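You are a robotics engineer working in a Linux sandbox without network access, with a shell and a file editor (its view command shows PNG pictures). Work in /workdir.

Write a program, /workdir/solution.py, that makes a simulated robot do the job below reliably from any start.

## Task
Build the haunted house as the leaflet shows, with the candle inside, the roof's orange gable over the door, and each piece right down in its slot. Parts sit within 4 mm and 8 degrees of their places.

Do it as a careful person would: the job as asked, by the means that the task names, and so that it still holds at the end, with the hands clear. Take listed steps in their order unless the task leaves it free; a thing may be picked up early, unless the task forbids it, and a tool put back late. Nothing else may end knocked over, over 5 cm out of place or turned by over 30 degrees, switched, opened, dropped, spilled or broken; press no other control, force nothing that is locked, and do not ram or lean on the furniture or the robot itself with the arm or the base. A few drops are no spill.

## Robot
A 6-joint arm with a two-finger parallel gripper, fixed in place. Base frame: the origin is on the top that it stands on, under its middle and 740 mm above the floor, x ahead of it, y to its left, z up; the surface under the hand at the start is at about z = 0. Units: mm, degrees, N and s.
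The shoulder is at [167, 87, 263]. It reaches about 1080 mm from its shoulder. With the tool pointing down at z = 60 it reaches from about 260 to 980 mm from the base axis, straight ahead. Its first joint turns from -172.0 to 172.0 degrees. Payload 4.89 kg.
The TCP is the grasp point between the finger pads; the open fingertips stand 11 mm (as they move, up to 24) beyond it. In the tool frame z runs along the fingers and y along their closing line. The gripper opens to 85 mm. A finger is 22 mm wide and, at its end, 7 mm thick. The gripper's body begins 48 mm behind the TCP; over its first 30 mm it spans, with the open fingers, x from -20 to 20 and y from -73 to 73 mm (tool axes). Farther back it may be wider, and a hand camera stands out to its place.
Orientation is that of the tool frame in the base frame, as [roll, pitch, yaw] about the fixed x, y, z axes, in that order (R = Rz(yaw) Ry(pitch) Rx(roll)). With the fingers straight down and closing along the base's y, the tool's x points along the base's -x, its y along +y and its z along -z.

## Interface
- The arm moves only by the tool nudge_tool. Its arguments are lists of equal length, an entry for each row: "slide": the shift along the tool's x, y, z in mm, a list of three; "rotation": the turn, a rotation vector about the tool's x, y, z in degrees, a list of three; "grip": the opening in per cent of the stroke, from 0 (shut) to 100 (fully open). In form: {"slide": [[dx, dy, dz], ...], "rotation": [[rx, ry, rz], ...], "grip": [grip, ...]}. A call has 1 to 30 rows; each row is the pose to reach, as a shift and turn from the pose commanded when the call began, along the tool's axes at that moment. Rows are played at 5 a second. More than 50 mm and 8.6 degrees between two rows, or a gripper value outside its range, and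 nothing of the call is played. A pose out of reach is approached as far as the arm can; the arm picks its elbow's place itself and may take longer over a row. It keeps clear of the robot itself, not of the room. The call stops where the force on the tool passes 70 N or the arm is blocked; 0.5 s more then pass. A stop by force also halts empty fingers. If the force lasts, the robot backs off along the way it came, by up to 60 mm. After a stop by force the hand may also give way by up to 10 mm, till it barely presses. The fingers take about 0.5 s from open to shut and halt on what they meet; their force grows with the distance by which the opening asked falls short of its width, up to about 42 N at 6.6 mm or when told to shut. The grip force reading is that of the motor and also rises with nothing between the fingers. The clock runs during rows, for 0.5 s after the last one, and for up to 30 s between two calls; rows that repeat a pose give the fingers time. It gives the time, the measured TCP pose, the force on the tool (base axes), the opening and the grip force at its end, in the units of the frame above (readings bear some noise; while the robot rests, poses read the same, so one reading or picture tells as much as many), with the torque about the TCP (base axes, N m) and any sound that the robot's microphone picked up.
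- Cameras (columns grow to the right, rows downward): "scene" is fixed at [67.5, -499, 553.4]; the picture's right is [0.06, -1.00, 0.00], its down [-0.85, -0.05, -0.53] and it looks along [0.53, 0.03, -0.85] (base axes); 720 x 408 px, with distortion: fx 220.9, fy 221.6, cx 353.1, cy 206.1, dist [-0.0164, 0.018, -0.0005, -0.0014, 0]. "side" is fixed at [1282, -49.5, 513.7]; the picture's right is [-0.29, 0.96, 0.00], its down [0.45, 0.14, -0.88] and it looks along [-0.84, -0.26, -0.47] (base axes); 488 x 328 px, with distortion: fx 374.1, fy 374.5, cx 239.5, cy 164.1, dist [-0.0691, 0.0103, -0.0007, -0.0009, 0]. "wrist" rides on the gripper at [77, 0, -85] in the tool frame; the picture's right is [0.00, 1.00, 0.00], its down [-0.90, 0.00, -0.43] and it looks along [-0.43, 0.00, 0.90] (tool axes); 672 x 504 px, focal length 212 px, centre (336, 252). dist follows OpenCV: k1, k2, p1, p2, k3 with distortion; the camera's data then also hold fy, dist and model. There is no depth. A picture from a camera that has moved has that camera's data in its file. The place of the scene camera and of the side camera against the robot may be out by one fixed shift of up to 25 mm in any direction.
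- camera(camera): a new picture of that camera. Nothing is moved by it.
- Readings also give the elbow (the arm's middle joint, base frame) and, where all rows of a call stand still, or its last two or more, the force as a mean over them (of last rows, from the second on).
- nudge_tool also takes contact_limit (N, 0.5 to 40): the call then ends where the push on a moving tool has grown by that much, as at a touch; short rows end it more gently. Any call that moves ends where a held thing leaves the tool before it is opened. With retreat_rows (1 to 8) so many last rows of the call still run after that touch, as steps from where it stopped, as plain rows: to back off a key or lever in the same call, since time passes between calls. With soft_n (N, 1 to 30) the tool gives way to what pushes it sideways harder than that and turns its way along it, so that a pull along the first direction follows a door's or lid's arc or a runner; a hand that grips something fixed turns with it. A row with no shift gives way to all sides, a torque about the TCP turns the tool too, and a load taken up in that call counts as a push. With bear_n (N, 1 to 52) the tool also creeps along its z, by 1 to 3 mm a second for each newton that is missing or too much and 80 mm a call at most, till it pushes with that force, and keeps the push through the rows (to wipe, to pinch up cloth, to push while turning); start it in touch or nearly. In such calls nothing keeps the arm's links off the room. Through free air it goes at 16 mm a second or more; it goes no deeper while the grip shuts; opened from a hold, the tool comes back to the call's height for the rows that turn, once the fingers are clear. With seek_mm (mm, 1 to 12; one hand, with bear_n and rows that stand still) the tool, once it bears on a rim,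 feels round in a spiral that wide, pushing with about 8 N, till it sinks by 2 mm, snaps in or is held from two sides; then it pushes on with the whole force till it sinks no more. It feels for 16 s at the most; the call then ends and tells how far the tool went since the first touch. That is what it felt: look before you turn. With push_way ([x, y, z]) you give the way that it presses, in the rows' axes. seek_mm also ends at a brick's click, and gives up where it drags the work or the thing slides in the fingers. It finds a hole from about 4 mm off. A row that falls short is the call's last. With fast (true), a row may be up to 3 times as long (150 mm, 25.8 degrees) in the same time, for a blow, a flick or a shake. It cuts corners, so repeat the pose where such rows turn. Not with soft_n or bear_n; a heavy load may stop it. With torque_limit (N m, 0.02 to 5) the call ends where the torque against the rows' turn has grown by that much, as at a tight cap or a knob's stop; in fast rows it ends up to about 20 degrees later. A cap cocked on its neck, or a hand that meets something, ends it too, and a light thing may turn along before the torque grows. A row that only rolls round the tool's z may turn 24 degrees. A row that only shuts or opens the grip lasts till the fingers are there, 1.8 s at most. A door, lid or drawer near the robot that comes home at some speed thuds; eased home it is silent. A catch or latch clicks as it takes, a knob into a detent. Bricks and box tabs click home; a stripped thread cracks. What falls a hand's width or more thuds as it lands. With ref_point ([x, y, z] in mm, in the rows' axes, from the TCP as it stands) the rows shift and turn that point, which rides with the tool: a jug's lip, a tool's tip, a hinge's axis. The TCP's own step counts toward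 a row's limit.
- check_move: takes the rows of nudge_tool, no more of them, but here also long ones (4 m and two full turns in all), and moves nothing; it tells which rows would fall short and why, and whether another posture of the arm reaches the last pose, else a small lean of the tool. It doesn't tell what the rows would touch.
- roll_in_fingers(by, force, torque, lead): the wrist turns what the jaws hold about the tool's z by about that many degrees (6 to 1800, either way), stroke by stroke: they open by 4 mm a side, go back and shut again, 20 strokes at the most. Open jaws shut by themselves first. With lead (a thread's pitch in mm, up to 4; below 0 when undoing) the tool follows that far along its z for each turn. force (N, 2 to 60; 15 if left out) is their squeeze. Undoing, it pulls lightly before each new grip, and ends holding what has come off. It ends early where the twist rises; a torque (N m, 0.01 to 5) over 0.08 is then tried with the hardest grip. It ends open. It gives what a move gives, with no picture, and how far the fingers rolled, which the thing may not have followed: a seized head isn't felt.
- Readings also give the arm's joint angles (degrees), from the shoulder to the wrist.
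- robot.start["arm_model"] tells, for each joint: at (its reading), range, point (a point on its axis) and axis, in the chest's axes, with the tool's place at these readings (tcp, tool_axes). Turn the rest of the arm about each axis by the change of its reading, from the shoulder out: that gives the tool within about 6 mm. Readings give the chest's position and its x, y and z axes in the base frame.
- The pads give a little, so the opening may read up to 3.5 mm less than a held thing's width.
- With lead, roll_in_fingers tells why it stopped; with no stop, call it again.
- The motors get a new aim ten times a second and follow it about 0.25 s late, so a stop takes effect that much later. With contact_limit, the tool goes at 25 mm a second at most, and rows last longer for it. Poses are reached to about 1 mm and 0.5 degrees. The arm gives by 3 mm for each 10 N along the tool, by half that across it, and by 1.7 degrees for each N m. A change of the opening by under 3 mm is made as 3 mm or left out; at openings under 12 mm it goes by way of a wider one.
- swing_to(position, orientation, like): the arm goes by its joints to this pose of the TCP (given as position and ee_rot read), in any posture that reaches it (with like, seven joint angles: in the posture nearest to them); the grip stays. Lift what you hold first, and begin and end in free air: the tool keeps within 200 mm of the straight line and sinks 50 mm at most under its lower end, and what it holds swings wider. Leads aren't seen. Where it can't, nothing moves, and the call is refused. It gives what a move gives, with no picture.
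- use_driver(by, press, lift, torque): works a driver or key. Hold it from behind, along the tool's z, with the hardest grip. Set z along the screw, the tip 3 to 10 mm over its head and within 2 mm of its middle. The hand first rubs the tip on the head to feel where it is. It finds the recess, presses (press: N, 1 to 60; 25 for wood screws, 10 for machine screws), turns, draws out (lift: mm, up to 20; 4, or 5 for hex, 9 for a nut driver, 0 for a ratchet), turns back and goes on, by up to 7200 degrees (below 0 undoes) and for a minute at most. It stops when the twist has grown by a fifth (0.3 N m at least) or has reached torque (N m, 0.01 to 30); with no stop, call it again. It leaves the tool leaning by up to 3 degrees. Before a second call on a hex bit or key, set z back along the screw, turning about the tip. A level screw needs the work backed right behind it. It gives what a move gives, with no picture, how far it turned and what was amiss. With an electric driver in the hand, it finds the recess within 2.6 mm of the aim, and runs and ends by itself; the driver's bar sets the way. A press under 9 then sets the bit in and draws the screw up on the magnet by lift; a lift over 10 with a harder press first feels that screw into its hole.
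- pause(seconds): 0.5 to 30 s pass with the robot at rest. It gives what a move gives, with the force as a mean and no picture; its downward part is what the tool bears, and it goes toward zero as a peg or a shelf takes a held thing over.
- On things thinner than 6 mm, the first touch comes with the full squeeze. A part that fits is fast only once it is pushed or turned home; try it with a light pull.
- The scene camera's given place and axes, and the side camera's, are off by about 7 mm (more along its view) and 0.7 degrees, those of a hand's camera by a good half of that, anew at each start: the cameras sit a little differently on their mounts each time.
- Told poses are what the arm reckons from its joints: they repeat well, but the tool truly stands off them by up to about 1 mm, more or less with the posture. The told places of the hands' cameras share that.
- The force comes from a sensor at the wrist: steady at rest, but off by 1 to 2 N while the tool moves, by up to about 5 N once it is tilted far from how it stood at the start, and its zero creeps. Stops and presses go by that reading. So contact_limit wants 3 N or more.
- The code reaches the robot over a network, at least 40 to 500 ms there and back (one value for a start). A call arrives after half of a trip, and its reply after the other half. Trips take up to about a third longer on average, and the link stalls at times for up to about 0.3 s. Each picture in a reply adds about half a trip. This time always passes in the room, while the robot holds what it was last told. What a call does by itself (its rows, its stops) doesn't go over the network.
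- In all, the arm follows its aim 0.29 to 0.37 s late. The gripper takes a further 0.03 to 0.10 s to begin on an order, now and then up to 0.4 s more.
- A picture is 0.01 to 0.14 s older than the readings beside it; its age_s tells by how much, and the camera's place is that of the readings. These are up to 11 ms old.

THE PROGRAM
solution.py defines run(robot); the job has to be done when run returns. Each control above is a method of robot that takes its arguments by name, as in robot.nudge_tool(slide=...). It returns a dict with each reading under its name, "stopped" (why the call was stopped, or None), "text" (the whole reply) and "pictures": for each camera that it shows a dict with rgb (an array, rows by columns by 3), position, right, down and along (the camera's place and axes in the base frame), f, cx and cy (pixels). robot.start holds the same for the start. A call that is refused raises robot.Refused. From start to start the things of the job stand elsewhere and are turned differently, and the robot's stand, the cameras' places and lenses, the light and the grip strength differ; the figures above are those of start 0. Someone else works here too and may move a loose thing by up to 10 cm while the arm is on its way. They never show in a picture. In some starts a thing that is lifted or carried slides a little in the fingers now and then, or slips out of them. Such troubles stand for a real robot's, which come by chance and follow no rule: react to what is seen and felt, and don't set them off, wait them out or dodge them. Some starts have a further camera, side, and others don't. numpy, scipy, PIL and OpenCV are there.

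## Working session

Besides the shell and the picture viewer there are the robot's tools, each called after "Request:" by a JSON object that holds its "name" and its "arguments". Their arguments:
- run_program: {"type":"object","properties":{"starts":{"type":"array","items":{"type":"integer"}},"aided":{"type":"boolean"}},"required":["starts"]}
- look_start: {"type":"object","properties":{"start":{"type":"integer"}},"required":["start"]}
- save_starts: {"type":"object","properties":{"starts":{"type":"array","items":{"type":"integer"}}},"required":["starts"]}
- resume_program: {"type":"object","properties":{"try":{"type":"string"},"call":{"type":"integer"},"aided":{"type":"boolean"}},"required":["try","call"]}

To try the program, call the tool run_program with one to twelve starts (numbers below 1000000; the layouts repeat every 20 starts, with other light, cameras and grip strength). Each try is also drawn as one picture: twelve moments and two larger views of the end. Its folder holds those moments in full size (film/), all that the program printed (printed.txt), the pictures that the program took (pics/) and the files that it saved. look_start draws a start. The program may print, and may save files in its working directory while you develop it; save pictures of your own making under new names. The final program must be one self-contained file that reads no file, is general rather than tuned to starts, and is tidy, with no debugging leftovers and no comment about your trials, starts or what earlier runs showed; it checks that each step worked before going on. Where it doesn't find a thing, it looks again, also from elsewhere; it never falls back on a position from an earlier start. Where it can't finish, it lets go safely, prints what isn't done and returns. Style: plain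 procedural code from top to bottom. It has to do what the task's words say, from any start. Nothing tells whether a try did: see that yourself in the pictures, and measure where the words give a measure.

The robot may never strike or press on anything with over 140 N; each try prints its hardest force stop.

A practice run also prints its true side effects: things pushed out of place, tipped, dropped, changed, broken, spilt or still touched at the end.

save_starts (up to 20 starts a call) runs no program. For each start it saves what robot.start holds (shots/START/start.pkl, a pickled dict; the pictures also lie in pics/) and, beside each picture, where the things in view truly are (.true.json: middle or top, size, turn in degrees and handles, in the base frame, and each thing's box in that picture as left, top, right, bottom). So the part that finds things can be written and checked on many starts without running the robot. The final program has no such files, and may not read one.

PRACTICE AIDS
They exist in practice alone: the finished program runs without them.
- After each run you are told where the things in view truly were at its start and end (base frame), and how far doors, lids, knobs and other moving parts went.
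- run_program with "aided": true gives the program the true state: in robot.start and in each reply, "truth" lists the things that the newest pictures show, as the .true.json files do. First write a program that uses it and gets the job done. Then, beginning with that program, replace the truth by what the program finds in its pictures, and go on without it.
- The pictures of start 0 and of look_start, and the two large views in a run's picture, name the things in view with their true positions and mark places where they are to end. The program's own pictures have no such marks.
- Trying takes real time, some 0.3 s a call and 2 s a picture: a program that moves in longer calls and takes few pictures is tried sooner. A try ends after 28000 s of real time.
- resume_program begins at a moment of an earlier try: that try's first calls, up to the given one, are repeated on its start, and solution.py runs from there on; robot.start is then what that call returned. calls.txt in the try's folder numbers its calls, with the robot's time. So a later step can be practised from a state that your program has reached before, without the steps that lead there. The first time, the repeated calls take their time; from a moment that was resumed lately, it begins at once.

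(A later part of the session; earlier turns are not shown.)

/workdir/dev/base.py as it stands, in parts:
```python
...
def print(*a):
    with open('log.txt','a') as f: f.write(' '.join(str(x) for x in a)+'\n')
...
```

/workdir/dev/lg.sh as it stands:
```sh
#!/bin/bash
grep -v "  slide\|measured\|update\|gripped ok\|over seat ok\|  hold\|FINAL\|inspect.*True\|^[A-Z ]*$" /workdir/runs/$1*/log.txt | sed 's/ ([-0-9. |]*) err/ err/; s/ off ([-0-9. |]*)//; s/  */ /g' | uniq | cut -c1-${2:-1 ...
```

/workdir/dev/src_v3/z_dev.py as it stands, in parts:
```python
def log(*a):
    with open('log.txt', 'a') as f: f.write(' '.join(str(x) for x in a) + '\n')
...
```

```bash
cd /workdir && dev/lg.sh 025_start52 210 | grep -v "short:" | grep -n -i "stopped\|SETBACK\|ghost\|SOUND\|shut F=.* w=\(0\|[1-3]\)\." | cut -c1-230 | head -40; echo; grep "short:" runs/025_start52/log.txt | sed 's/[-0-9.]\+/N/g' | cut -c1-200 | sort | uniq -c | sort -rn | head -8
```

```text
10:SETBACK the candle is no longer where it was
76: confirm ghost fit 0.69 paint 0.81 board err [ 0.2 -0.5 1.2] yaw -0.4 tilt 1/0
77: plan ghost tested 195 [(22, 219, 4, 'holder', 'w41', 'lean 15 15', 'room 8.0 8.0'), (4, 0, 0, 'seat', 'w5', 'lean 0 0', 'room 8.0 3.5')]
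80: confirm ghost fit 0.72 paint 0.86 board err [0.5 0.2 1.1] yaw -1.8 tilt 0/0
81: plan ghost tested 2055 LAY 1 w5 lean 0
83:SETBACK the arm was stopped on its way
85: confirm ghost fit 0.71 paint 0.85 board err [0.7 0.3 0.9] yaw -0.8 tilt 0/0
86: plan ghost tested 3054 LAY 3 w5 lean 10
89: confirm ghost fit 0.70 paint 0.68 loose err [0.7 0.5 1.1] yaw -0.5 tilt 90/90
90: plan ghost tested 83 [(22, 920, 0, 'seat', 'w39', 'lean 46 52', 'room 5.0 6.5')]
91: hover ghost 0.7 (0.0 0.0 0.1 | -0.0 -0.0 -0.0)
92: shut F=[0.3, -1.4, -0.9] w=0.0 g=28
93:SETBACK the fingers did not get the ghost
94: confirm ghost fit 0.70 paint 0.74 loose err [0.9 0.1 0.2] yaw -0.1 tilt 90/90
95: confirm ghost fit 0.69 paint 0.68 loose err [1.1 0.4 1. ] yaw -0.0 tilt 90/90
96: plan ghost tested 140 [(22, 924, 0, 'seat', 'w39', 'lean 57 43', 'room 5.4 4.5')]
97: hover ghost 0.67 (-0.6 -0.0 -0.2 | 0.0 -0.0 0.0)
98: shut F=[1.4, -1.3, 0.4] w=0.0 g=30
99:SETBACK the fingers did not get the ghost
100: confirm ghost fit 0.68 paint 0.75 loose err [0.8 0.2 0.5] yaw -0.0 tilt 90/90
101: confirm ghost fit 0.68 paint 0.68 loose err [0.8 0.3 0.6] yaw 0.1 tilt 90/90
102: plan ghost tested 174 [(22, 923, 0, 'seat', 'w39', 'lean 47 52', 'room 3.1 6.5')]
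103: hover ghost 0.55 (-0.6 -0.0 0.8 | 0.0 -0.0 0.0)
104: shut F=[0.9, -1.4, 0.5] w=0.0 g=31
105:SETBACK the fingers did not get the ghost
106: confirm ghost fit 0.67 paint 0.80 loose err [0.1 0.2 0.4] yaw 0.0 tilt 91/90
107: plan ghost tested 107 [(22, 900, 0, 'seat', 'w39', 'lean 58 54', 'room 4.6 6.7')]
108: hover ghost 0.68 (-0.3 0.0 -0.3 | -0.0 0.0 0.0)
109: shut F=[1.4, -1.2, 0.6] w=0.0 g=29
110:SETBACK the fingers did not get the ghost
111: confirm ghost fit 0.72 paint 0.80 loose err [0.6 0.4 1.2] yaw 0.1 tilt 90/90
112: plan ghost tested 769 [(22, 919, 3, 'holder', 'w39', 'lean 30 64', 'room 5.5 7.8'), (3, 218, 5, 'holder', 'w41', 'lean 15 15', 'room 8.0 8.0'), (5, 0, 0, 'seat', 'w5', 'lean 0 0', 'room 8.0 3.5')]
113: hover ghost 0.71 (-0.8 -0.0 0.9 | -0.0 -0.0 0.0)
114: shut F=[-0.9, 1.0, 5.5] w=0.0 g=31 STOP
115:SETBACK the fingers did not get the ghost
116:SKIP ghost

    348      short: [N N  N] row N (row N: joint N at its end (N is at the shoulder); short by N mm and N degrees; another posture of the arm reaches the last pose)
    164      short: [N N  N] row N, N, N, N, N, N, N, N, N (row N: joint N at its end (N is at the shoulder); short by N mm and N degrees; another posture of the arm reaches the last pose)
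    158      short: [N N  N] row N, N, N, N, N, N, N, N, N, N (row N: joint N at its end (N is at the shoulder); short by N mm and N degrees; another posture of the arm reaches the last pose)
    147      short: [ N N  N] row N, N, N, N, N, N, N, N (row N: joint N at its end (N is at the shoulder); short by N mm and N degrees; another posture of the arm reaches the last pose)
    102      short: [N N  N] row N, N, N, N, N, N, N, N, N, N, N (row N: joint N at its end (N is at the shoulder); short by N mm and N degrees; another posture of the arm reaches the last pose)
     91      short: [N N  N] row N, N, N, N, N, N, N (row N: joint N at its end (N is at the shoulder); short by N mm and N degrees; another posture of the arm reaches the last pose)
     90      short: [ N N  N] row N, N, N, N, N, N, N (row N: joint N at its end (N is at the shoulder); short by N mm and N degrees; another posture of the arm reaches the last pose)
     81      short: [ N N  N] row N, N, N, N, N, N (row N: joint N at its end (N is at the shoulder); short by N mm and N degrees; another posture of the arm reaches the last pose)
```

```bash
cd /workdir && dev/lg.sh 025_start62 210 | grep -v "short:" | grep -i "plan ghost\|SETBACK" | cut -c1-230 | head -12; grep -B3 "no clear way" runs/025_start62/log.txt | cut -c1-250; echo; dev/lg.sh 025_start64 200 | grep -v "short:" | grep -A22 "plan chimney" | head -60
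```

```text
 plan ghost tested 203 [(22, 219, 4, 'holder', 'w41', 'lean 15 15', 'room 8.0 8.0'), (4, 0, 0, 'seat', 'w5', 'lean 0 0', 'room 8.0 3.5')]
 plan ghost tested 1089 [(22, 218, 3, 'holder', 'w41', 'lean 15 15', 'room 8.0 8.0'), (3, 924, 0, 'seat', 'w39', 'lean 43 43', 'room 7.8 4.5')]
SETBACK there is no clear way for the arm
 plan ghost tested 2065 [(22, 263, 3, 'holder', 'w41', 'lean 15 15', 'room 8.0 8.0'), (3, 916, 21, 'table', 'w39', 'lean 64 30', 'room 7.8 4.0'), (21, 685, 0, 'seat', 'w27', 'lean 57 33', 'room 4.0 5.8')]
 plan ghost tested 804 [(22, 66, 3, 'holder', 'w5', 'lean 30 30', 'room 8.0 8.0'), (3, 924, 0, 'seat', 'w39', 'lean 43 43', 'room 7.8 4.5')]
 plan ghost tested 816 [(22, 220, 3, 'holder', 'w41', 'lean 30 30', 'room 8.0 8.0'), (3, 924, 0, 'seat', 'w39', 'lean 43 43', 'room 7.8 4.5')]
 plan ghost tested 833 [(22, 164, 3, 'holder', 'w5', 'lean 30 30', 'room 8.0 8.0'), (3, 924, 0, 'seat', 'w39', 'lean 43 43', 'room 7.8 4.5')]
 plan ghost tested 833 [(22, 116, 3, 'holder', 'w5', 'lean 30 30', 'room 8.0 8.0'), (3, 924, 0, 'seat', 'w39', 'lean 43 43', 'room 7.8 4.5')]
 plan ghost tested 866 [(22, 64, 3, 'holder', 'w5', 'lean 40 40', 'room 8.0 8.0'), (3, 924, 0, 'seat', 'w39', 'lean 43 43', 'room 7.8 4.5')]
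 plan ghost tested 872 [(22, 218, 3, 'holder', 'w41', 'lean 15 15', 'room 8.0 8.0'), (3, 924, 0, 'seat', 'w39', 'lean 43 43', 'room 7.8 4.5')]
 plan ghost tested 819 [(22, 222, 3, 'holder', 'w41', 'lean 45 45', 'room 8.0 8.0'), (3, 924, 0, 'seat', 'w39', 'lean 43 43', 'room 7.8 4.5')]
 plan ghost tested 824 [(22, 66, 3, 'holder', 'w5', 'lean 30 30', 'room 8.0 8.0'), (3, 924, 0, 'seat', 'w39', 'lean 43 43', 'room 7.8 4.5')]
     short: [468.  88. 300.] row 8 (row 8: joint 6 at its end (1 is at the shoulder); short by 46.0 mm and 219.0 degrees; another posture of the arm reaches the last pose)
     short: [468.  88. 300.] row 9 (row 9: joint 6 at its end (1 is at the shoulder); short by 46.0 mm and 219.0 degrees; another posture of the arm reaches the last pose)
     short: [468.  88. 300.] row 9 (row 9: joint 6 at its end (1 is at the shoulder); short by 46.0 mm and 219.0 degrees; another posture of the arm reaches the last pose)
SETBACK there is no clear way for the arm

 plan chimney tested 6 [(38, 28, 0, 'seat', 'w24', 'lean 27 60', 'room 4.7 8.0')]
 hover chimney 0.79 (0.0 -0.2 -0.0 | 0.0 -0.0 -0.0)
 shut F=[0.3, -0.2, 1.0] w=25.2 g=32
 gripped SLID d=[-5.4 -0.3 5.1] tilt 83/87 w=25.2
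 over seat SLID d=[-5.1 -0. 4.5] tilt 0/4 w=25.2
 gap 16.2 (13.1 -1.1 -9.5 | -0.3 -0.1 -0.0) F=[-1.6, 0.7, 0.8] w=25.2 g=32 STOP
 gap 15.9 (12.7 -1.4 -9.6 | -0.1 -0.1 0.0) F=[-1.3, 1.0, 0.8] w=25.2 g=32 STOP
 gap 15.8 (12.9 -1.0 -9.1 | -0.1 0.0 -0.0) F=[-0.9, 1.0, 1.0] w=25.2 g=31 STOP
 gap 15.7 (12.9 -1.3 -8.9 | 0.1 0.0 -0.0) F=[-0.8, 0.8, 1.5] w=25.2 g=32 STOP
 gap 7.2 (5.9 -0.1 -4.2 | 0.1 0.0 -0.0) F=[-0.9, 0.9, 0.0] w=25.2 g=32 STOP
 gap 6.7 (5.0 -0.7 -4.5 | 0.1 0.0 -0.0) F=[-1.0, 0.8, 0.1] w=25.2 g=32 STOP
 gap 6.4 (5.6 0.4 -3.3 | 0.1 0.1 -0.0) F=[-1.5, 0.9, 1.0] w=25.2 g=32 STOP
 gap 5.8 (4.9 -0.1 -3.1 | 0.0 -0.1 -0.1) F=[-0.3, 0.6, 0.9] w=25.2 g=32 STOP
 gap 6.0 (4.8 0.1 -3.6 | 0.0 -0.2 -0.1) F=[0.0, 0.9, 1.1] w=25.2 g=31 STOP
 gap 5.5 (4.1 -0.2 -3.8 | 0.1 -0.1 -0.1) F=[0.0, 0.4, 0.8] w=25.2 g=32 STOP
 gap 6.9 (5.7 -0.3 -3.9 | -0.0 0.4 0.5) F=[-0.8, 0.8, -0.2] w=25.2 g=32 STOP
 gap 6.1 (4.7 -0.5 -4.0 | 0.1 0.4 -0.3) F=[0.2, 1.0, 1.8] w=25.2 g=32 STOP
 gap 5.5 (4.5 -0.7 -3.1 | -0.1 -0.0 0.5) F=[-1.0, 0.8, 0.4] w=25.2 g=32 STOP
 gap 5.0 (3.9 -0.5 -3.1 | 0.2 0.3 -0.3) F=[-0.3, 0.3, 0.7] w=25.2 g=32 STOP
 gap 5.5 (4.4 -0.5 -3.4 | -0.2 -0.2 0.0) F=[-0.5, 0.6, 0.7] w=25.2 g=32 STOP
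 gap 5.1 (3.9 -0.4 -3.4 | -0.2 0.2 -0.0) F=[-1.1, 0.8, 0.9] w=25.2 g=31 STOP
 gap 6.0 (4.8 -0.1 -3.6 | 0.4 -0.4 0.1) F=[-0.7, 0.8, -0.5] w=25.2 g=32 STOP
 gap 5.7 (4.2 -0.7 -3.9 | -0.1 0.1 -0.2) F=[0.2, 1.0, 2.4] w=25.2 g=32 STOP
--
 plan chimney tested 2 [(38, 1, 1, 'seat', 'w24', 'lean 0 0', 'room 8.0 8.0')]
 shut F=[1.6, 0.0, 0.6] w=24.8 g=32
 gripped SLID d=[-2. -0.3 0.1] tilt 2/1 w=24.8
 over seat SLID d=[-2.3 -0.2 0.4] tilt 0/2 w=24.4
 gap 9.8 (0.1 -0.3 -9.8 | -0.2 0.1 0.1) F=[1.5, 0.1, 0.4] w=24.4 g=32 STOP
 gap 9.5 (-0.5 0.2 -9.5 | 0.3 0.1 0.1) F=[1.1, 0.7, 0.2] w=24.4 g=32 STOP
 gap 9.7 (-0.1 -0.3 -9.7 | -0.2 0.0 -0.4) F=[1.1, 0.7, 0.1] w=24.4 g=31 STOP
 gap 9.7 (-0.1 -0.1 -9.7 | -0.2 0.0 0.1) F=[1.1, 0.3, 1.0] w=24.4 g=31 STOP
 gap 9.7 (0.3 -0.3 -9.7 | 0.2 0.0 0.1) F=[1.4, 0.8, 0.1] w=24.4 g=32 STOP
 gap 9.7 (-0.5 -0.1 -9.7 | 0.2 0.0 0.1) F=[1.0, 0.5, 0.9] w=24.4 g=32 STOP
 gap 9.7 (0.1 -0.2 -9.7 | -0.3 0.0 -0.4) F=[1.5, 0.5, 0.6] w=24.4 g=32 STOP
 gap 9.7 (-0.7 0.1 -9.7 | -0.2 -0.2 -0.2) F=[1.1, 0.9, 0.6] w=24.4 g=32 STOP
 gap 9.5 (-0.0 -0.2 -9.5 | 0.3 -0.1 0.3) F=[1.1, 0.5, 0.3] w=24.4 g=32 STOP
 gap 9.2 (-0.9 -0.0 -9.1 | -0.1 0.2 -0.2) F=[1.3, 0.6, 0.1] w=24.4 g=32 STOP
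 gap 9.4 (0.4 -0.7 -9.4 | -0.1 0.2 -0.2) F=[1.5, 0.1, 0.0] w=24.4 g=32 STOP
 gap 9.3 (0.1 -0.5 -9.3 | 0.0 0.1 0.3) F=[1.1, -0.1, 0.5] w=24.8 g=32 STOP
 gap 9.4 (-0.4 0.2 -9.4 | 0.0 -0.3 -0.2) F=[1.3, 0.6, 0.4] w=24.4 g=32 STOP
 gap 9.4 (-0.4 0.1 -9.4 | 0.0 -0.3 -0.2) F=[1.7, 0.1, 0.9] w=24.4 g=32 STOP
 gap 9.1 (-0.0 -0.1 -9.1 | 0.0 0.2 0.3) F=[1.6, 0.7, 0.1] w=24.4 g=31 STOP
 gap 9.0 (-0.5 0.1 -9.0 | 0.0 -0.1 0.2) F=[1.5, 0.7, 0.7] w=24.8 g=32 STOP
 gap 9.0 (0.4 -0.8 -9.0 | 0.0 -0.1 -0.3) F=[1.1, 0.4, -0.1] w=24.8 g=31 STOP
 gap 8.9 (-0.1 -0.6 -8.8 | 0.0 -0.1 -0.3) F=[0.9, 0.6, 0.5] w=24.8 g=32 STOP
 gap 9.1 (-0.5 -0.6 -9.0 | 0.0 0.4 0.2) F=[1.3, 0.9, 0.2] w=24.8 g=31 STOP
```

```bash
cd /workdir && grep -v "short:" runs/025_start52/log.txt | grep -A16 "plan ghost tested 195" | cut -c1-230; grep -v "short:" runs/025_start52/log.txt | grep -B1 -A12 "LAY 1 w5" | cut -c1-230| tail -13; grep "short:" runs/025_start52/log.txt | grep -o "joint [0-9] at its end\|[a-z ]*; short" | sort | uniq -c;  grep "short:" runs/025_start52/log.txt | sed -n '20p;100p;400p;1000p' | cut -c1-220; echo; grep -v "short:\|  gap" runs/025_start64/log.txt | grep -A30 "plan chimney tested 6" | cut -c1-170
```

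```text
  plan ghost tested 195 [(22, 219, 4, 'holder', 'w41', 'lean 15 15', 'room 8.0 8.0'), (4, 0, 0, 'seat', 'w5', 'lean 0 0', 'room 8.0 3.5')]
  shut F=[0.0, 0.6, 1.7] w=41.9 g=39 off (-0.4 -0.1 -0.7 | 0.2 -0.1 -0.1)
  hold 0.68 (-0.4 -0.2 -0.2 | -0.3 0.2 0.1)
  gripped ok d=[0.7 0.4 0.6] tilt 0/0 w=41.9
  over seat ok d=[ 0.2 -0.   0.7] tilt 0/0 w=41.9
  slide (0.0 0.0 0.0 | 0.0 0.0 0.0)
  hold 0.74 (0.6 0.0 -0.8 | 0.1 -0.3 0.2)
  measured ok d=[-0.3  0.   1.4] tilt 0/0 w=41.9
   update board 0.72 (-0.3 0.4 0.0 | 0.0 0.0 -0.0) no truth
  gap 0.6 (0.4 -0.3 -0.5 | 0.1 0.3 -0.3) F=[-0.4, 0.1, 0.6] w=41.9 g=39 STOP
GHOST
  confirm ghost fit 0.72 paint 0.86 board (-0.2 -0.5 0.8 | -0.3 0.2 -0.7) err [0.5 0.2 1.1] yaw -1.8 tilt 0/0
  plan ghost tested 2055 LAY 1 w5 lean 0
  shut F=[0.3, -0.5, 0.0] w=4.9 g=36 off (-0.3 0.3 -0.3 | -0.3 0.1 -0.1)
  gripped ok d=[ 0.2 -0.1  0.3] tilt 0/0 w=4.9
SETBACK the arm was stopped on its way
  over seat ok d=[-0.6 -0.2 -0.1] tilt 0/0 w=4.9
  plan ghost tested 2055 LAY 1 w5 lean 0
  shut F=[0.3, -0.5, 0.0] w=4.9 g=36 off (-0.3 0.3 -0.3 | -0.3 0.1 -0.1)
  gripped ok d=[ 0.2 -0.1  0.3] tilt 0/0 w=4.9
SETBACK the arm was stopped on its way
  over seat ok d=[-0.6 -0.2 -0.1] tilt 0/0 w=4.9
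  slide (0.0 0.0 0.0 | 0.0 0.0 0.0)
  measured ok d=[-0.6 -0.2 -0.1] tilt 0/0 w=4.9
   update board 0.75 (0.7 0.5 0.0 | 0.0 0.0 -0.0) no truth
  gap 0.1 (0.4 -0.1 -0.1 | 0.3 0.1 0.1) F=[-0.2, -0.4, 1.1] w=4.9 g=36 STOP
   update plinth 0.82 (0.0 -0.6 0.0 | 0.0 0.0 0.2) err [ 0.9 -0.2  0. ] yaw 0.0 tilt 0/0
  inspect roof 0.68 share 1.17 True err [-0.1  0.4  0.1] yaw 0.0 tilt 0/0
  inspect bat 0.44 share 1.25 True err [-0.4 -0.3  0.4] yaw 0.0 tilt 0/0
  inspect chimney 0.61 share 1.14 True err [ 0.4 -0.  -0.4] yaw 179.0 tilt 0/0
   1455 ; short
   1455 joint 6 at its end
    222 s body; short
     short: [ 223. -151.  126.] row 7, 8, 9, 10, 11, 12 (row 7: joint 6 at its end (1 is at the shoulder); short by 3.0 mm and 126.0 degrees; another posture of the arm reaches the last pose)
     short: [ 288. -326.  128.] row 7, 8, 9, 10, 11, 12 (row 7: joint 6 at its end (1 is at the shoulder); short by 5.0 mm and 134.0 degrees; another posture of the arm reaches the last pose)
     short: [309. 230.  87.] row 7, 8, 9 (row 7: the arm would meet the robot's body; short by 41.0 mm and 0.0 degrees; no clear posture reaches the last pose from here; it does with the tool turned by [0.0, 13.0, 7.0] d
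     short: [308. 189.  86.] row 7, 8, 9, 10, 11, 12, 13, 14, 15 (row 7: joint 6 at its end (1 is at the shoulder); short by 30.0 mm and 173.0 degrees; another posture of the arm reaches the last pose)

  plan chimney tested 6 [(38, 28, 0, 'seat', 'w24', 'lean 27 60', 'room 4.7 8.0')]
  hover chimney 0.79 (0.0 -0.2 -0.0 | 0.0 -0.0 -0.0)
  shut F=[0.3, -0.2, 1.0] w=25.2 g=32 off (0.0 -0.7 -0.2 | 0.1 0.1 -0.1)
  hold 0.54 (2.2 -0.9 -5.7 | -1.4 3.6 -2.6)
  gripped SLID d=[-5.4 -0.3  5.1] tilt 83/87 w=25.2
  over seat SLID d=[-5.1 -0.   4.5] tilt 0/4 w=25.2
  slide (0.0 0.0 -1.0 | 0.0 0.0 0.0)
  hold 0.58 (-1.2 -0.0 0.8 | -0.6 1.8 -0.1)
  measured SLID d=[-4.8 -0.3  3.4] tilt 2/4 w=25.2
  over seat SLID d=[-2.2 -0.3  3.4] tilt 0/1 w=25.2
  slide (0.0 0.0 0.0 | 0.0 2.0 0.0)
  hold 0.60 (1.3 -0.9 -2.1 | -2.9 3.1 -1.1)
  measured SLID d=[-5.1 -1.   5. ] tilt 4/1 w=25.2
SETBACK the chimney would not go down into its place
  over seat SLID d=[-4.9 -2.2  7.2] tilt 0/6 w=24.8
  slide (0.0 0.0 0.0 | 0.0 2.0 0.0)
  hold 0.64 (-2.3 0.7 3.8 | 2.4 1.3 2.8)
  measured SLID d=[-3.2 -1.3  3.1] tilt 4/6 w=24.8
   update plinth 0.85 (0.5 0.3 0.0 | 0.0 0.0 -0.0) err [-0.7  0.9  0. ] yaw -0.0 tilt 0/0
  inspect roof 0.79 share 1.34 True err [0.3 1.8 0.1] yaw -0.0 tilt 0/0
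  inspect bat 0.50 share 1.27 True err [0.3 1.8 0.4] yaw -0.0 tilt 0/0
CHIMNEY
  confirm chimney fit 0.75 paint 0.67 board (-0.3 0.6 -0.3 | -0.3 0.4 1.4) err [ 0.2  0.6 -0.5] yaw 0.4 tilt 0/0
  plan chimney tested 2 [(38, 1, 1, 'seat', 'w24', 'lean 0 0', 'room 8.0 8.0')]
  shut F=[1.6, 0.0, 0.6] w=24.8 g=32 off (0.3 0.6 0.1 | -0.2 -0.2 -0.0)
  hold 0.68 (0.3 0.3 -1.3 | 1.0 1.8 0.3)
  gripped SLID d=[-2.  -0.3  0.1] tilt 2/1 w=24.8
  over seat SLID d=[-2.3 -0.2  0.4] tilt 0/2 w=24.4
  slide (0.0 0.0 0.0 | 0.0 0.0 0.0)
  hold 0.63 (-0.8 -0.2 1.1 | -2.2 -1.1 -0.4)
  measured ok d=[-1.1 -0.8 -0.6] tilt 2/2 w=24.4
```

```bash
cd /workdir && grep -A6 "LAY 1 w5" runs/025_start52/log.txt | cut -c1-260; grep -n "" runs/025_start52/calls.txt | grep -v check_move | awk -F'[ :]' '$2>2000' | head -0; python - <<'E'
import re,glob,numpy as np
for f in sorted(glob.glob('runs/02[2-5]*/log.txt')):
    L=open(f).read().split('\n');name=None
    for i,l in enumerate(L):
        m=re.match(r'  plan (.*) tested',l)
        if m: name=m.group(1)
        m=re.match(r'  hold (\S+) \((.*)\)',l)
        if m and 'gripped' in L[i+1]: print(f[5:16],name.ljust(12),m.group(1),m.group(2).ljust(36),L[i+1][10:].replace('  ',' '))
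E
```

```text
  plan ghost tested 2055 LAY 1 w5 lean 0
  shut F=[0.3, -0.5, 0.0] w=4.9 g=36 off (-0.3 0.3 -0.3 | -0.3 0.1 -0.1)
  gripped ok d=[ 0.2 -0.1  0.3] tilt 0/0 w=4.9
     short: [289. 218.  33.] row 2, 3, 4, 5, 6, 7, 8, 9 (row 2: the arm would meet the robot's body; short by 49.0 mm and 17.0 degrees; another posture of the arm reaches the last pose)
     short: [299. 226.  33.] row 2, 3, 4, 5, 6, 7, 8 (row 2: the arm would meet the robot's body; short by 66.0 mm and 18.0 degrees; another posture of the arm reaches the last pose)
     short: [311. 227.  73.] row 3, 4, 5, 6 (row 3: the arm would meet the robot's body; short by 10.0 mm and 2.0 degrees; another posture of the arm reaches the last pose)
SETBACK the arm was stopped on its way
022_start43 candle       0.62 -0.5 0.0 0.4 | -0.4 -1.1 0.2         ok d=[ 0. -0.2 -0.8] tilt 2/0 w=35.6
022_start43 roof         0.71 0.7 0.0 0.5 | -0.2 -0.1 -0.1         ok d=[-0.7 0.1 -0.5] tilt 0/0 w=18.0
022_start43 chimney      0.58 -0.7 -0.3 0.9 | -0.3 1.0 -1.0        ok d=[ 0.1 -0.4 -1.5] tilt 1/1 w=24.8
022_start45 candle       0.57 -2.9 0.2 1.9 | 0.2 2.7 0.1           SLID d=[ 1.5 -0.7 -2.9] tilt 2/0 w=35.5
022_start45 roof         0.74 0.4 0.1 0.1 | 0.1 0.1 -0.2           ok d=[-0.9 -0. -0.5] tilt 0/0 w=18.0
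022_start45 chimney      0.56 2.0 -0.5 -2.2 | -1.8 -0.1 -0.2       SLID d=[-2.5 -0.  1.3] tilt 6/0 w=24.8
022_start45 right fence  0.59 0.0 0.2 0.3 | 0.4 -1.9 -0.2          ok d=[ 1.2 0. -0.8] tilt 2/0 w=60.0
022_start45 left fence   0.63 -0.2 0.1 0.9 | 0.0 0.2 -0.2          ok d=[-0.8 -0.5 -0.9] tilt 0/0 w=60.0
022_start47 candle       0.70 -0.1 -0.1 0.8 | -0.5 -1.5 -0.0       ok d=[ 0.5 0.6 -1.5] tilt 2/0 w=35.2
022_start47 roof         0.76 0.1 0.4 0.8 | 0.7 -0.0 0.2           ok d=[ 0.1 0.5 -0.6] tilt 0/0 w=18.0
022_start47 chimney      0.63 1.0 0.1 0.3 | 0.1 -2.1 -0.4          ok d=[ 0.9 -0. -1.4] tilt 84/85 w=25.2
022_start47 chimney      0.76 2.3 0.8 -0.6 | 0.3 -4.2 -0.0         SLID d=[-0.1 -0.4 -0. ] tilt 81/85 w=24.8
023_start44 candle       0.65 -2.9 -0.3 1.7 | -0.2 1.9 -0.1        SLID d=[ 1.8 -0.1 -2.5] tilt 2/1 w=35.7
023_start44 candle       0.54 -0.3 -0.2 0.4 | 0.7 -0.9 0.1         ok d=[ 0. -0.1 -1.2] tilt 2/0 w=35.3
023_start44 ghost        0.69 0.0 -0.7 -0.2 | -0.5 0.3 -0.7        ok d=[-0.2 0.3 0.5] tilt 1/1 w=42.0
023_start44 right fence  0.74 0.4 -0.5 0.1 | 0.4 -0.2 0.4          ok d=[ 0.2 1. -0.3] tilt 0/0 w=60.1
023_start44 right fence  0.69 0.5 -0.6 -0.0 | 0.0 -1.3 0.3         ok d=[-0.2 0.6 -0.2] tilt 1/0 w=60.1
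023_start44 left fence   0.76 0.4 -0.5 0.2 | 0.4 -0.4 -0.0         ok d=[ 0.2 1.1 -0.3] tilt 0/0 w=60.1
023_start44 left fence   0.77 0.6 -0.6 0.2 | -0.2 -0.1 0.3         ok d=[ 0.3 0.7 -0.4] tilt 0/0 w=60.1
023_start44 left fence   0.80 0.4 -0.6 0.2 | 0.2 -0.2 -0.4         ok d=[ 0.6 0.5 -0.2] tilt 0/0 w=60.1
023_start48 candle       0.67 -0.7 -0.0 1.5 | -0.1 -0.5 0.1        SLID d=[ 1.3 1.2 -1.2] tilt 2/0 w=35.7
023_start48 candle       0.63 -0.5 0.3 0.9 | 0.5 -1.0 0.0          SLID d=[ 1.8 1. -1.3] tilt 2/0 w=35.7
023_start48 window wall  0.70 0.7 -0.2 0.3 | -0.3 1.0 0.5          ok d=[1.5 0.9 0.3] tilt 92/92 w=75.1
023_start48 window wall  0.82 1.0 -0.2 -0.0 | -0.5 -1.2 -0.5       ok d=[ 0.3 1. -0. ] tilt 89/90 w=75.1
023_start48 right fence  0.73 0.0 -0.1 -0.1 | -0.2 -0.3 -0.8       ok d=[ 1.5 0.5 -0.1] tilt 0/0 w=60.0
024_start52 candle       0.54 -0.3 -0.1 1.2 | 1.0 -1.0 0.1         ok d=[ 1.1 0.1 -1.4] tilt 19/17 w=35.6
024_start60 candle       0.62 -0.3 -0.5 1.2 | -0.0 -2.0 -0.1       SLID d=[ 1.1 0.9 -1.5] tilt 15/14 w=35.1
024_start62 candle       0.62 -0.6 -0.5 0.4 | -1.0 -1.3 0.1        ok d=[ 0.7 0.2 -1.4] tilt 2/0 w=35.6
024_start64 candle       0.68 -1.2 1.4 1.3 | 0.4 -0.9 -0.4         SLID d=[ 0.6 -2.1 -2. ] tilt 2/0 w=35.6
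025_start52 candle       0.56 -3.0 -0.3 2.2 | -0.5 2.9 0.2         SLID d=[ 1.9 -0.3 -2.1] tilt 2/0 w=35.3
025_start52 roof         0.73 1.5 -0.3 0.3 | -0.2 -0.0 -0.1        ok d=[-0.8 0.4 -0.1] tilt 0/0 w=18.0
025_start52 chimney      0.66 -0.1 0.5 0.5 | 0.6 0.8 -0.2          ok d=[ 0.4 0.4 -1. ] tilt 1/0 w=24.8
025_start52 ghost        0.68 -0.4 -0.2 -0.2 | -0.3 0.2 0.1        ok d=[0.7 0.4 0.6] tilt 0/0 w=41.9
025_start52 right fence  0.63 -1.5 -0.3 0.4 | -0.9 2.2 -0.1        ok d=[ 0.6 0.6 -1. ] tilt 2/0 w=59.9
025_start52 left fence   0.63 -0.4 -0.0 0.4 | 0.2 -0.3 -0.3        ok d=[ 0.2 0.5 -0.4] tilt 0/0 w=59.9
025_start60 candle       0.61 -2.9 0.3 2.8 | 1.5 1.8 -0.1          SLID d=[ 2.1 -0.1 -2.6] tilt 14/14 w=35.7
025_start60 roof         0.76 1.5 -0.1 0.1 | -0.0 -0.3 -0.0        ok d=[-1.6 0.4 0. ] tilt 0/0 w=18.0
025_start60 chimney      0.80 0.4 0.5 -0.7 | 1.6 0.5 0.0           ok d=[-1.2 -0.5 0. ] tilt 2/1 w=24.3
025_start60 right fence  0.59 -0.8 -0.1 0.3 | 0.3 -5.6 -0.0        SLID d=[ 2.1 0.2 -1. ] tilt 5/0 w=60.0
025_start60 left fence   0.64 -4.6 -0.2 -0.3 | -0.1 8.5 0.0        ok d=[ 0.7 0.8 -1.1] tilt 1/1 w=60.0
025_start62 candle       0.67 -0.5 -0.2 1.0 | -0.2 -1.3 0.1        ok d=[ 0.5 0. -1.2] tilt 2/0 w=35.3
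025_start62 roof         0.78 1.2 -0.1 0.1 | 0.0 -0.3 0.0          ok d=[-1.1 0.1 0.2] tilt 0/0 w=18.0
025_start62 chimney      0.65 -0.6 -0.4 0.6 | -0.8 -1.8 0.3        ok d=[ 0.3 0.2 -1.1] tilt 85/85 w=24.8
025_start62 chimney      0.83 1.0 -0.4 0.0 | -0.4 -2.7 -0.7        ok d=[ 0.6 -0.1 -0.9] tilt 83/85 w=24.8
025_start62 ghost        0.63 -0.7 -0.2 0.6 | -0.1 0.2 0.2         ok d=[ 0.8 -0.1 -0.2] tilt 0/0 w=41.9
025_start62 ghost        0.66 -0.7 -0.1 0.6 | -0.1 0.3 -0.0        ok d=[-0.2 0.2 -0.5] tilt 0/0 w=41.9
025_start62 ghost        0.64 -0.5 -0.1 0.3 | 0.2 0.7 0.4          ok d=[-0.2 0.2 0.2] tilt 1/0 w=41.9
025_start62 ghost        0.86 -1.4 -0.2 2.2 | 0.4 -0.1 0.6         SLID d=[ 1.5 0.8 -1.8] tilt 1/0 w=41.9
025_start62 ghost        0.61 -0.6 -0.2 0.4 | 0.3 0.1 0.4          ok d=[ 0.8 -0.1 -0.1] tilt 0/0 w=41.9
025_start62 ghost        0.87 -0.4 -0.0 0.6 | -0.4 -0.1 -0.7       ok d=[ 0.2 -0. -0.4] tilt 1/0 w=41.9
025_start62 ghost        0.63 -0.1 -0.1 0.2 | 0.2 0.4 -0.2         ok d=[ 0.3 -0.3 0.1] tilt 0/0 w=41.9
025_start62 ghost        0.85 -1.6 -0.1 1.8 | -0.2 -0.1 0.0        SLID d=[ 2.  0. -1.2] tilt 0/0 w=41.9
025_start62 right fence  0.70 0.3 0.0 0.1 | 0.1 -0.4 0.1           ok d=[ 0.3 -0.2 -0. ] tilt 0/1 w=59.9
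025_start62 left fence   0.63 0.0 -0.1 -0.2 | 0.2 -0.3 -0.2        ok d=[ 0.6 0.1 -0.2] tilt 0/0 w=59.9
025_start64 candle       0.66 -1.2 1.1 1.0 | -0.1 -0.6 -0.2        SLID d=[ 0.4 -1.9 -1.6] tilt 2/0 w=35.6
025_start64 door wall    0.86 -0.7 0.8 1.1 | -0.4 -0.3 -0.1        ok d=[-0.6 -1.1 -0.7] tilt 40/40 w=75.2
025_start64 roof         0.79 2.0 1.0 -0.5 | 0.1 -0.5 0.1          SLID d=[-1.8 -1.6 -0.1] tilt 0/0 w=18.0
025_start64 chimney      0.54 2.2 -0.9 -5.7 | -1.4 3.6 -2.6        SLID d=[-5.4 -0.3 5.1] tilt 83/87 w=25.2
025_start64 chimney      0.68 0.3 0.3 -1.3 | 1.0 1.8 0.3           SLID d=[-2. -0.3 0.1] tilt 2/1 w=24.8
025_start64 ghost        0.66 0.4 0.9 0.0 | 0.2 0.5 0.1            ok d=[-1. -1.4 0.2] tilt 1/0 w=42.0
025_start64 ghost        0.91 -1.3 1.2 1.4 | -0.1 -0.1 -0.1        ok d=[ 0.3 -1. -1.7] tilt 0/0 w=42.0
025_start64 right fence  0.63 1.1 0.8 -0.4 | -0.1 -0.8 -0.2        ok d=[ 0.2 -0.9 -0.1] tilt 1/0 w=60.0
025_start64 left fence   0.68 -0.7 0.9 -0.2 | 0.3 0.3 -0.2         ok d=[-0.6 -0.9 0.3] tilt 1/1 w=60.0
```

```bash
cd /workdir && grep -n "  stopped\|SOUND" runs/025_start52/log.txt runs/025_start62/log.txt runs/025_start64/log.txt | cut -c1-260; python - <<'E'
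import json,numpy as np
J=[json.loads(l) for l in open('runs/025_start52/views.jsonl')];last=None
for j in J:
    t=[t for t in j['truth'] if t['name']=='house plinth']
    if t and (last is None or np.linalg.norm(np.subtract(t[0]['centre'],last))>1.5): last=t[0]['centre'];print(j['n'],last,j['held'],np.round(np.array(j['tool'])[:3,3]))
E
grep -v "short:" runs/025_start52/log.txt | grep -n "update plinth\|plan \|SETB" | cut -c1-150 | sed -n '1,60p' | awk 'NR%1==0' | grep -v "err \[ \?-\?[01]\.[0-9]\? \+-\?[01]\.[0-9]\? \+-\?0\. \?\].*$" | cut -c1-120 | head -30
```

```text
runs/025_start52/log.txt:1930:   stopped F=[-0.9, 1.0, 5.5] w=0.0 g=31 STOP stopped in row 1: the force on the tool passed its limit at 70 N (the readings are from after the stop); the commanded pose is now the measured one
runs/025_start64/log.txt:28:   stopped F=[0.6, 0.2, -0.2] w=0.0 g=24 STOP stopped in row 6: the held thing left the tool; the commanded pose is now the measured one
runs/025_start64/log.txt:29:   SOUND ['heard: thud']
1 [455.0, 25.0, 15.0] None [ 540. -130.  340.]
129 [463.0, 17.0, 15.0] None [420.  64. 294.]
143 [465.0, 16.0, 15.0] None [379.  92. 168.]
9:  plan candle tested 2 [(12, 19, 0, 'seat', 'w36', 'lean 18 0', 'room 8.0 5.5')]
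11:SETBACK the candle is no longer where it was
16:  plan candle tested 2 [(12, 20, 0, 'seat', 'w36', 'lean 1 0', 'room 8.0 5.5')]
32:  plan door wall tested 2 [(20, 0, 0, 'seat', 'w5', 'lean 0 0', 'room 8.0 8.0')]
45:  plan window wall tested 2 [(22, 0, 0, 'seat', 'w5', 'lean 0 0', 'room 8.0 8.0')]
58:  plan right wall tested 13 [(48, 0, 1, 'seat', 'w5', 'lean 0 0', 'room 8.0 8.0')]
71:  plan left wall tested 2 [(54, 0, 0, 'seat', 'w5', 'lean 0 0', 'room 8.0 8.0')]
87:  plan roof tested 2 [(41, 7, 0, 'seat', 'w18', 'lean 0 0', 'room 8.0 8.0')]
103:  plan bat tested 4 [(20, 4, 0, 'seat', 'w5', 'lean 20 20', 'room 5.1 5.0')]
116:  plan chimney tested 2 [(38, 3, 0, 'seat', 'w24', 'lean 1 0', 'room 8.0 8.0')]
132:  plan trunk tested 2 [(20, 1, 0, 'seat', 'w5', 'lean 0 0', 'room 8.0 8.0')]
145:  plan crown tested 3 [(24, 1, 1, 'seat', 'w5', 'lean 0 0', 'room 8.0 8.0')]
158:  plan gravestone tested 2 [(20, 0, 0, 'seat', 'w5', 'lean 0 0', 'room 8.0 6.2')]
171:  plan ghost tested 195 [(22, 219, 4, 'holder', 'w41', 'lean 15 15', 'room 8.0 8.0'), (4, 0, 0, 'seat', 'w5', 'lean 
183:  plan ghost tested 2055 LAY 1 w5 lean 0
186:SETBACK the arm was stopped on its way
201:  plan ghost tested 3054 LAY 3 w5 lean 10
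207:  plan ghost tested 83 [(22, 920, 0, 'seat', 'w39', 'lean 46 52', 'room 5.0 6.5')]
210:SETBACK the fingers did not get the ghost
221:  plan ghost tested 140 [(22, 924, 0, 'seat', 'w39', 'lean 57 43', 'room 5.4 4.5')]
224:SETBACK the fingers did not get the ghost
235:  plan ghost tested 174 [(22, 923, 0, 'seat', 'w39', 'lean 47 52', 'room 3.1 6.5')]
238:SETBACK the fingers did not get the ghost
248:  plan ghost tested 107 [(22, 900, 0, 'seat', 'w39', 'lean 58 54', 'room 4.6 6.7')]
251:SETBACK the fingers did not get the ghost
261:  plan ghost tested 769 [(22, 919, 3, 'holder', 'w39', 'lean 30 64', 'room 5.5 7.8'), (3, 218, 5, 'holder', 'w41', '
265:SETBACK the fingers did not get the ghost
276:  plan right fence tested 88 [(20, 210, 1, 'seat', 'w60', 'lean 45 45', 'room 8.0 6.4')]
297:  plan left fence tested 23 [(22, 215, 0, 'seat', 'w60', 'lean 14 15', 'room 8.0 8.0')]
```

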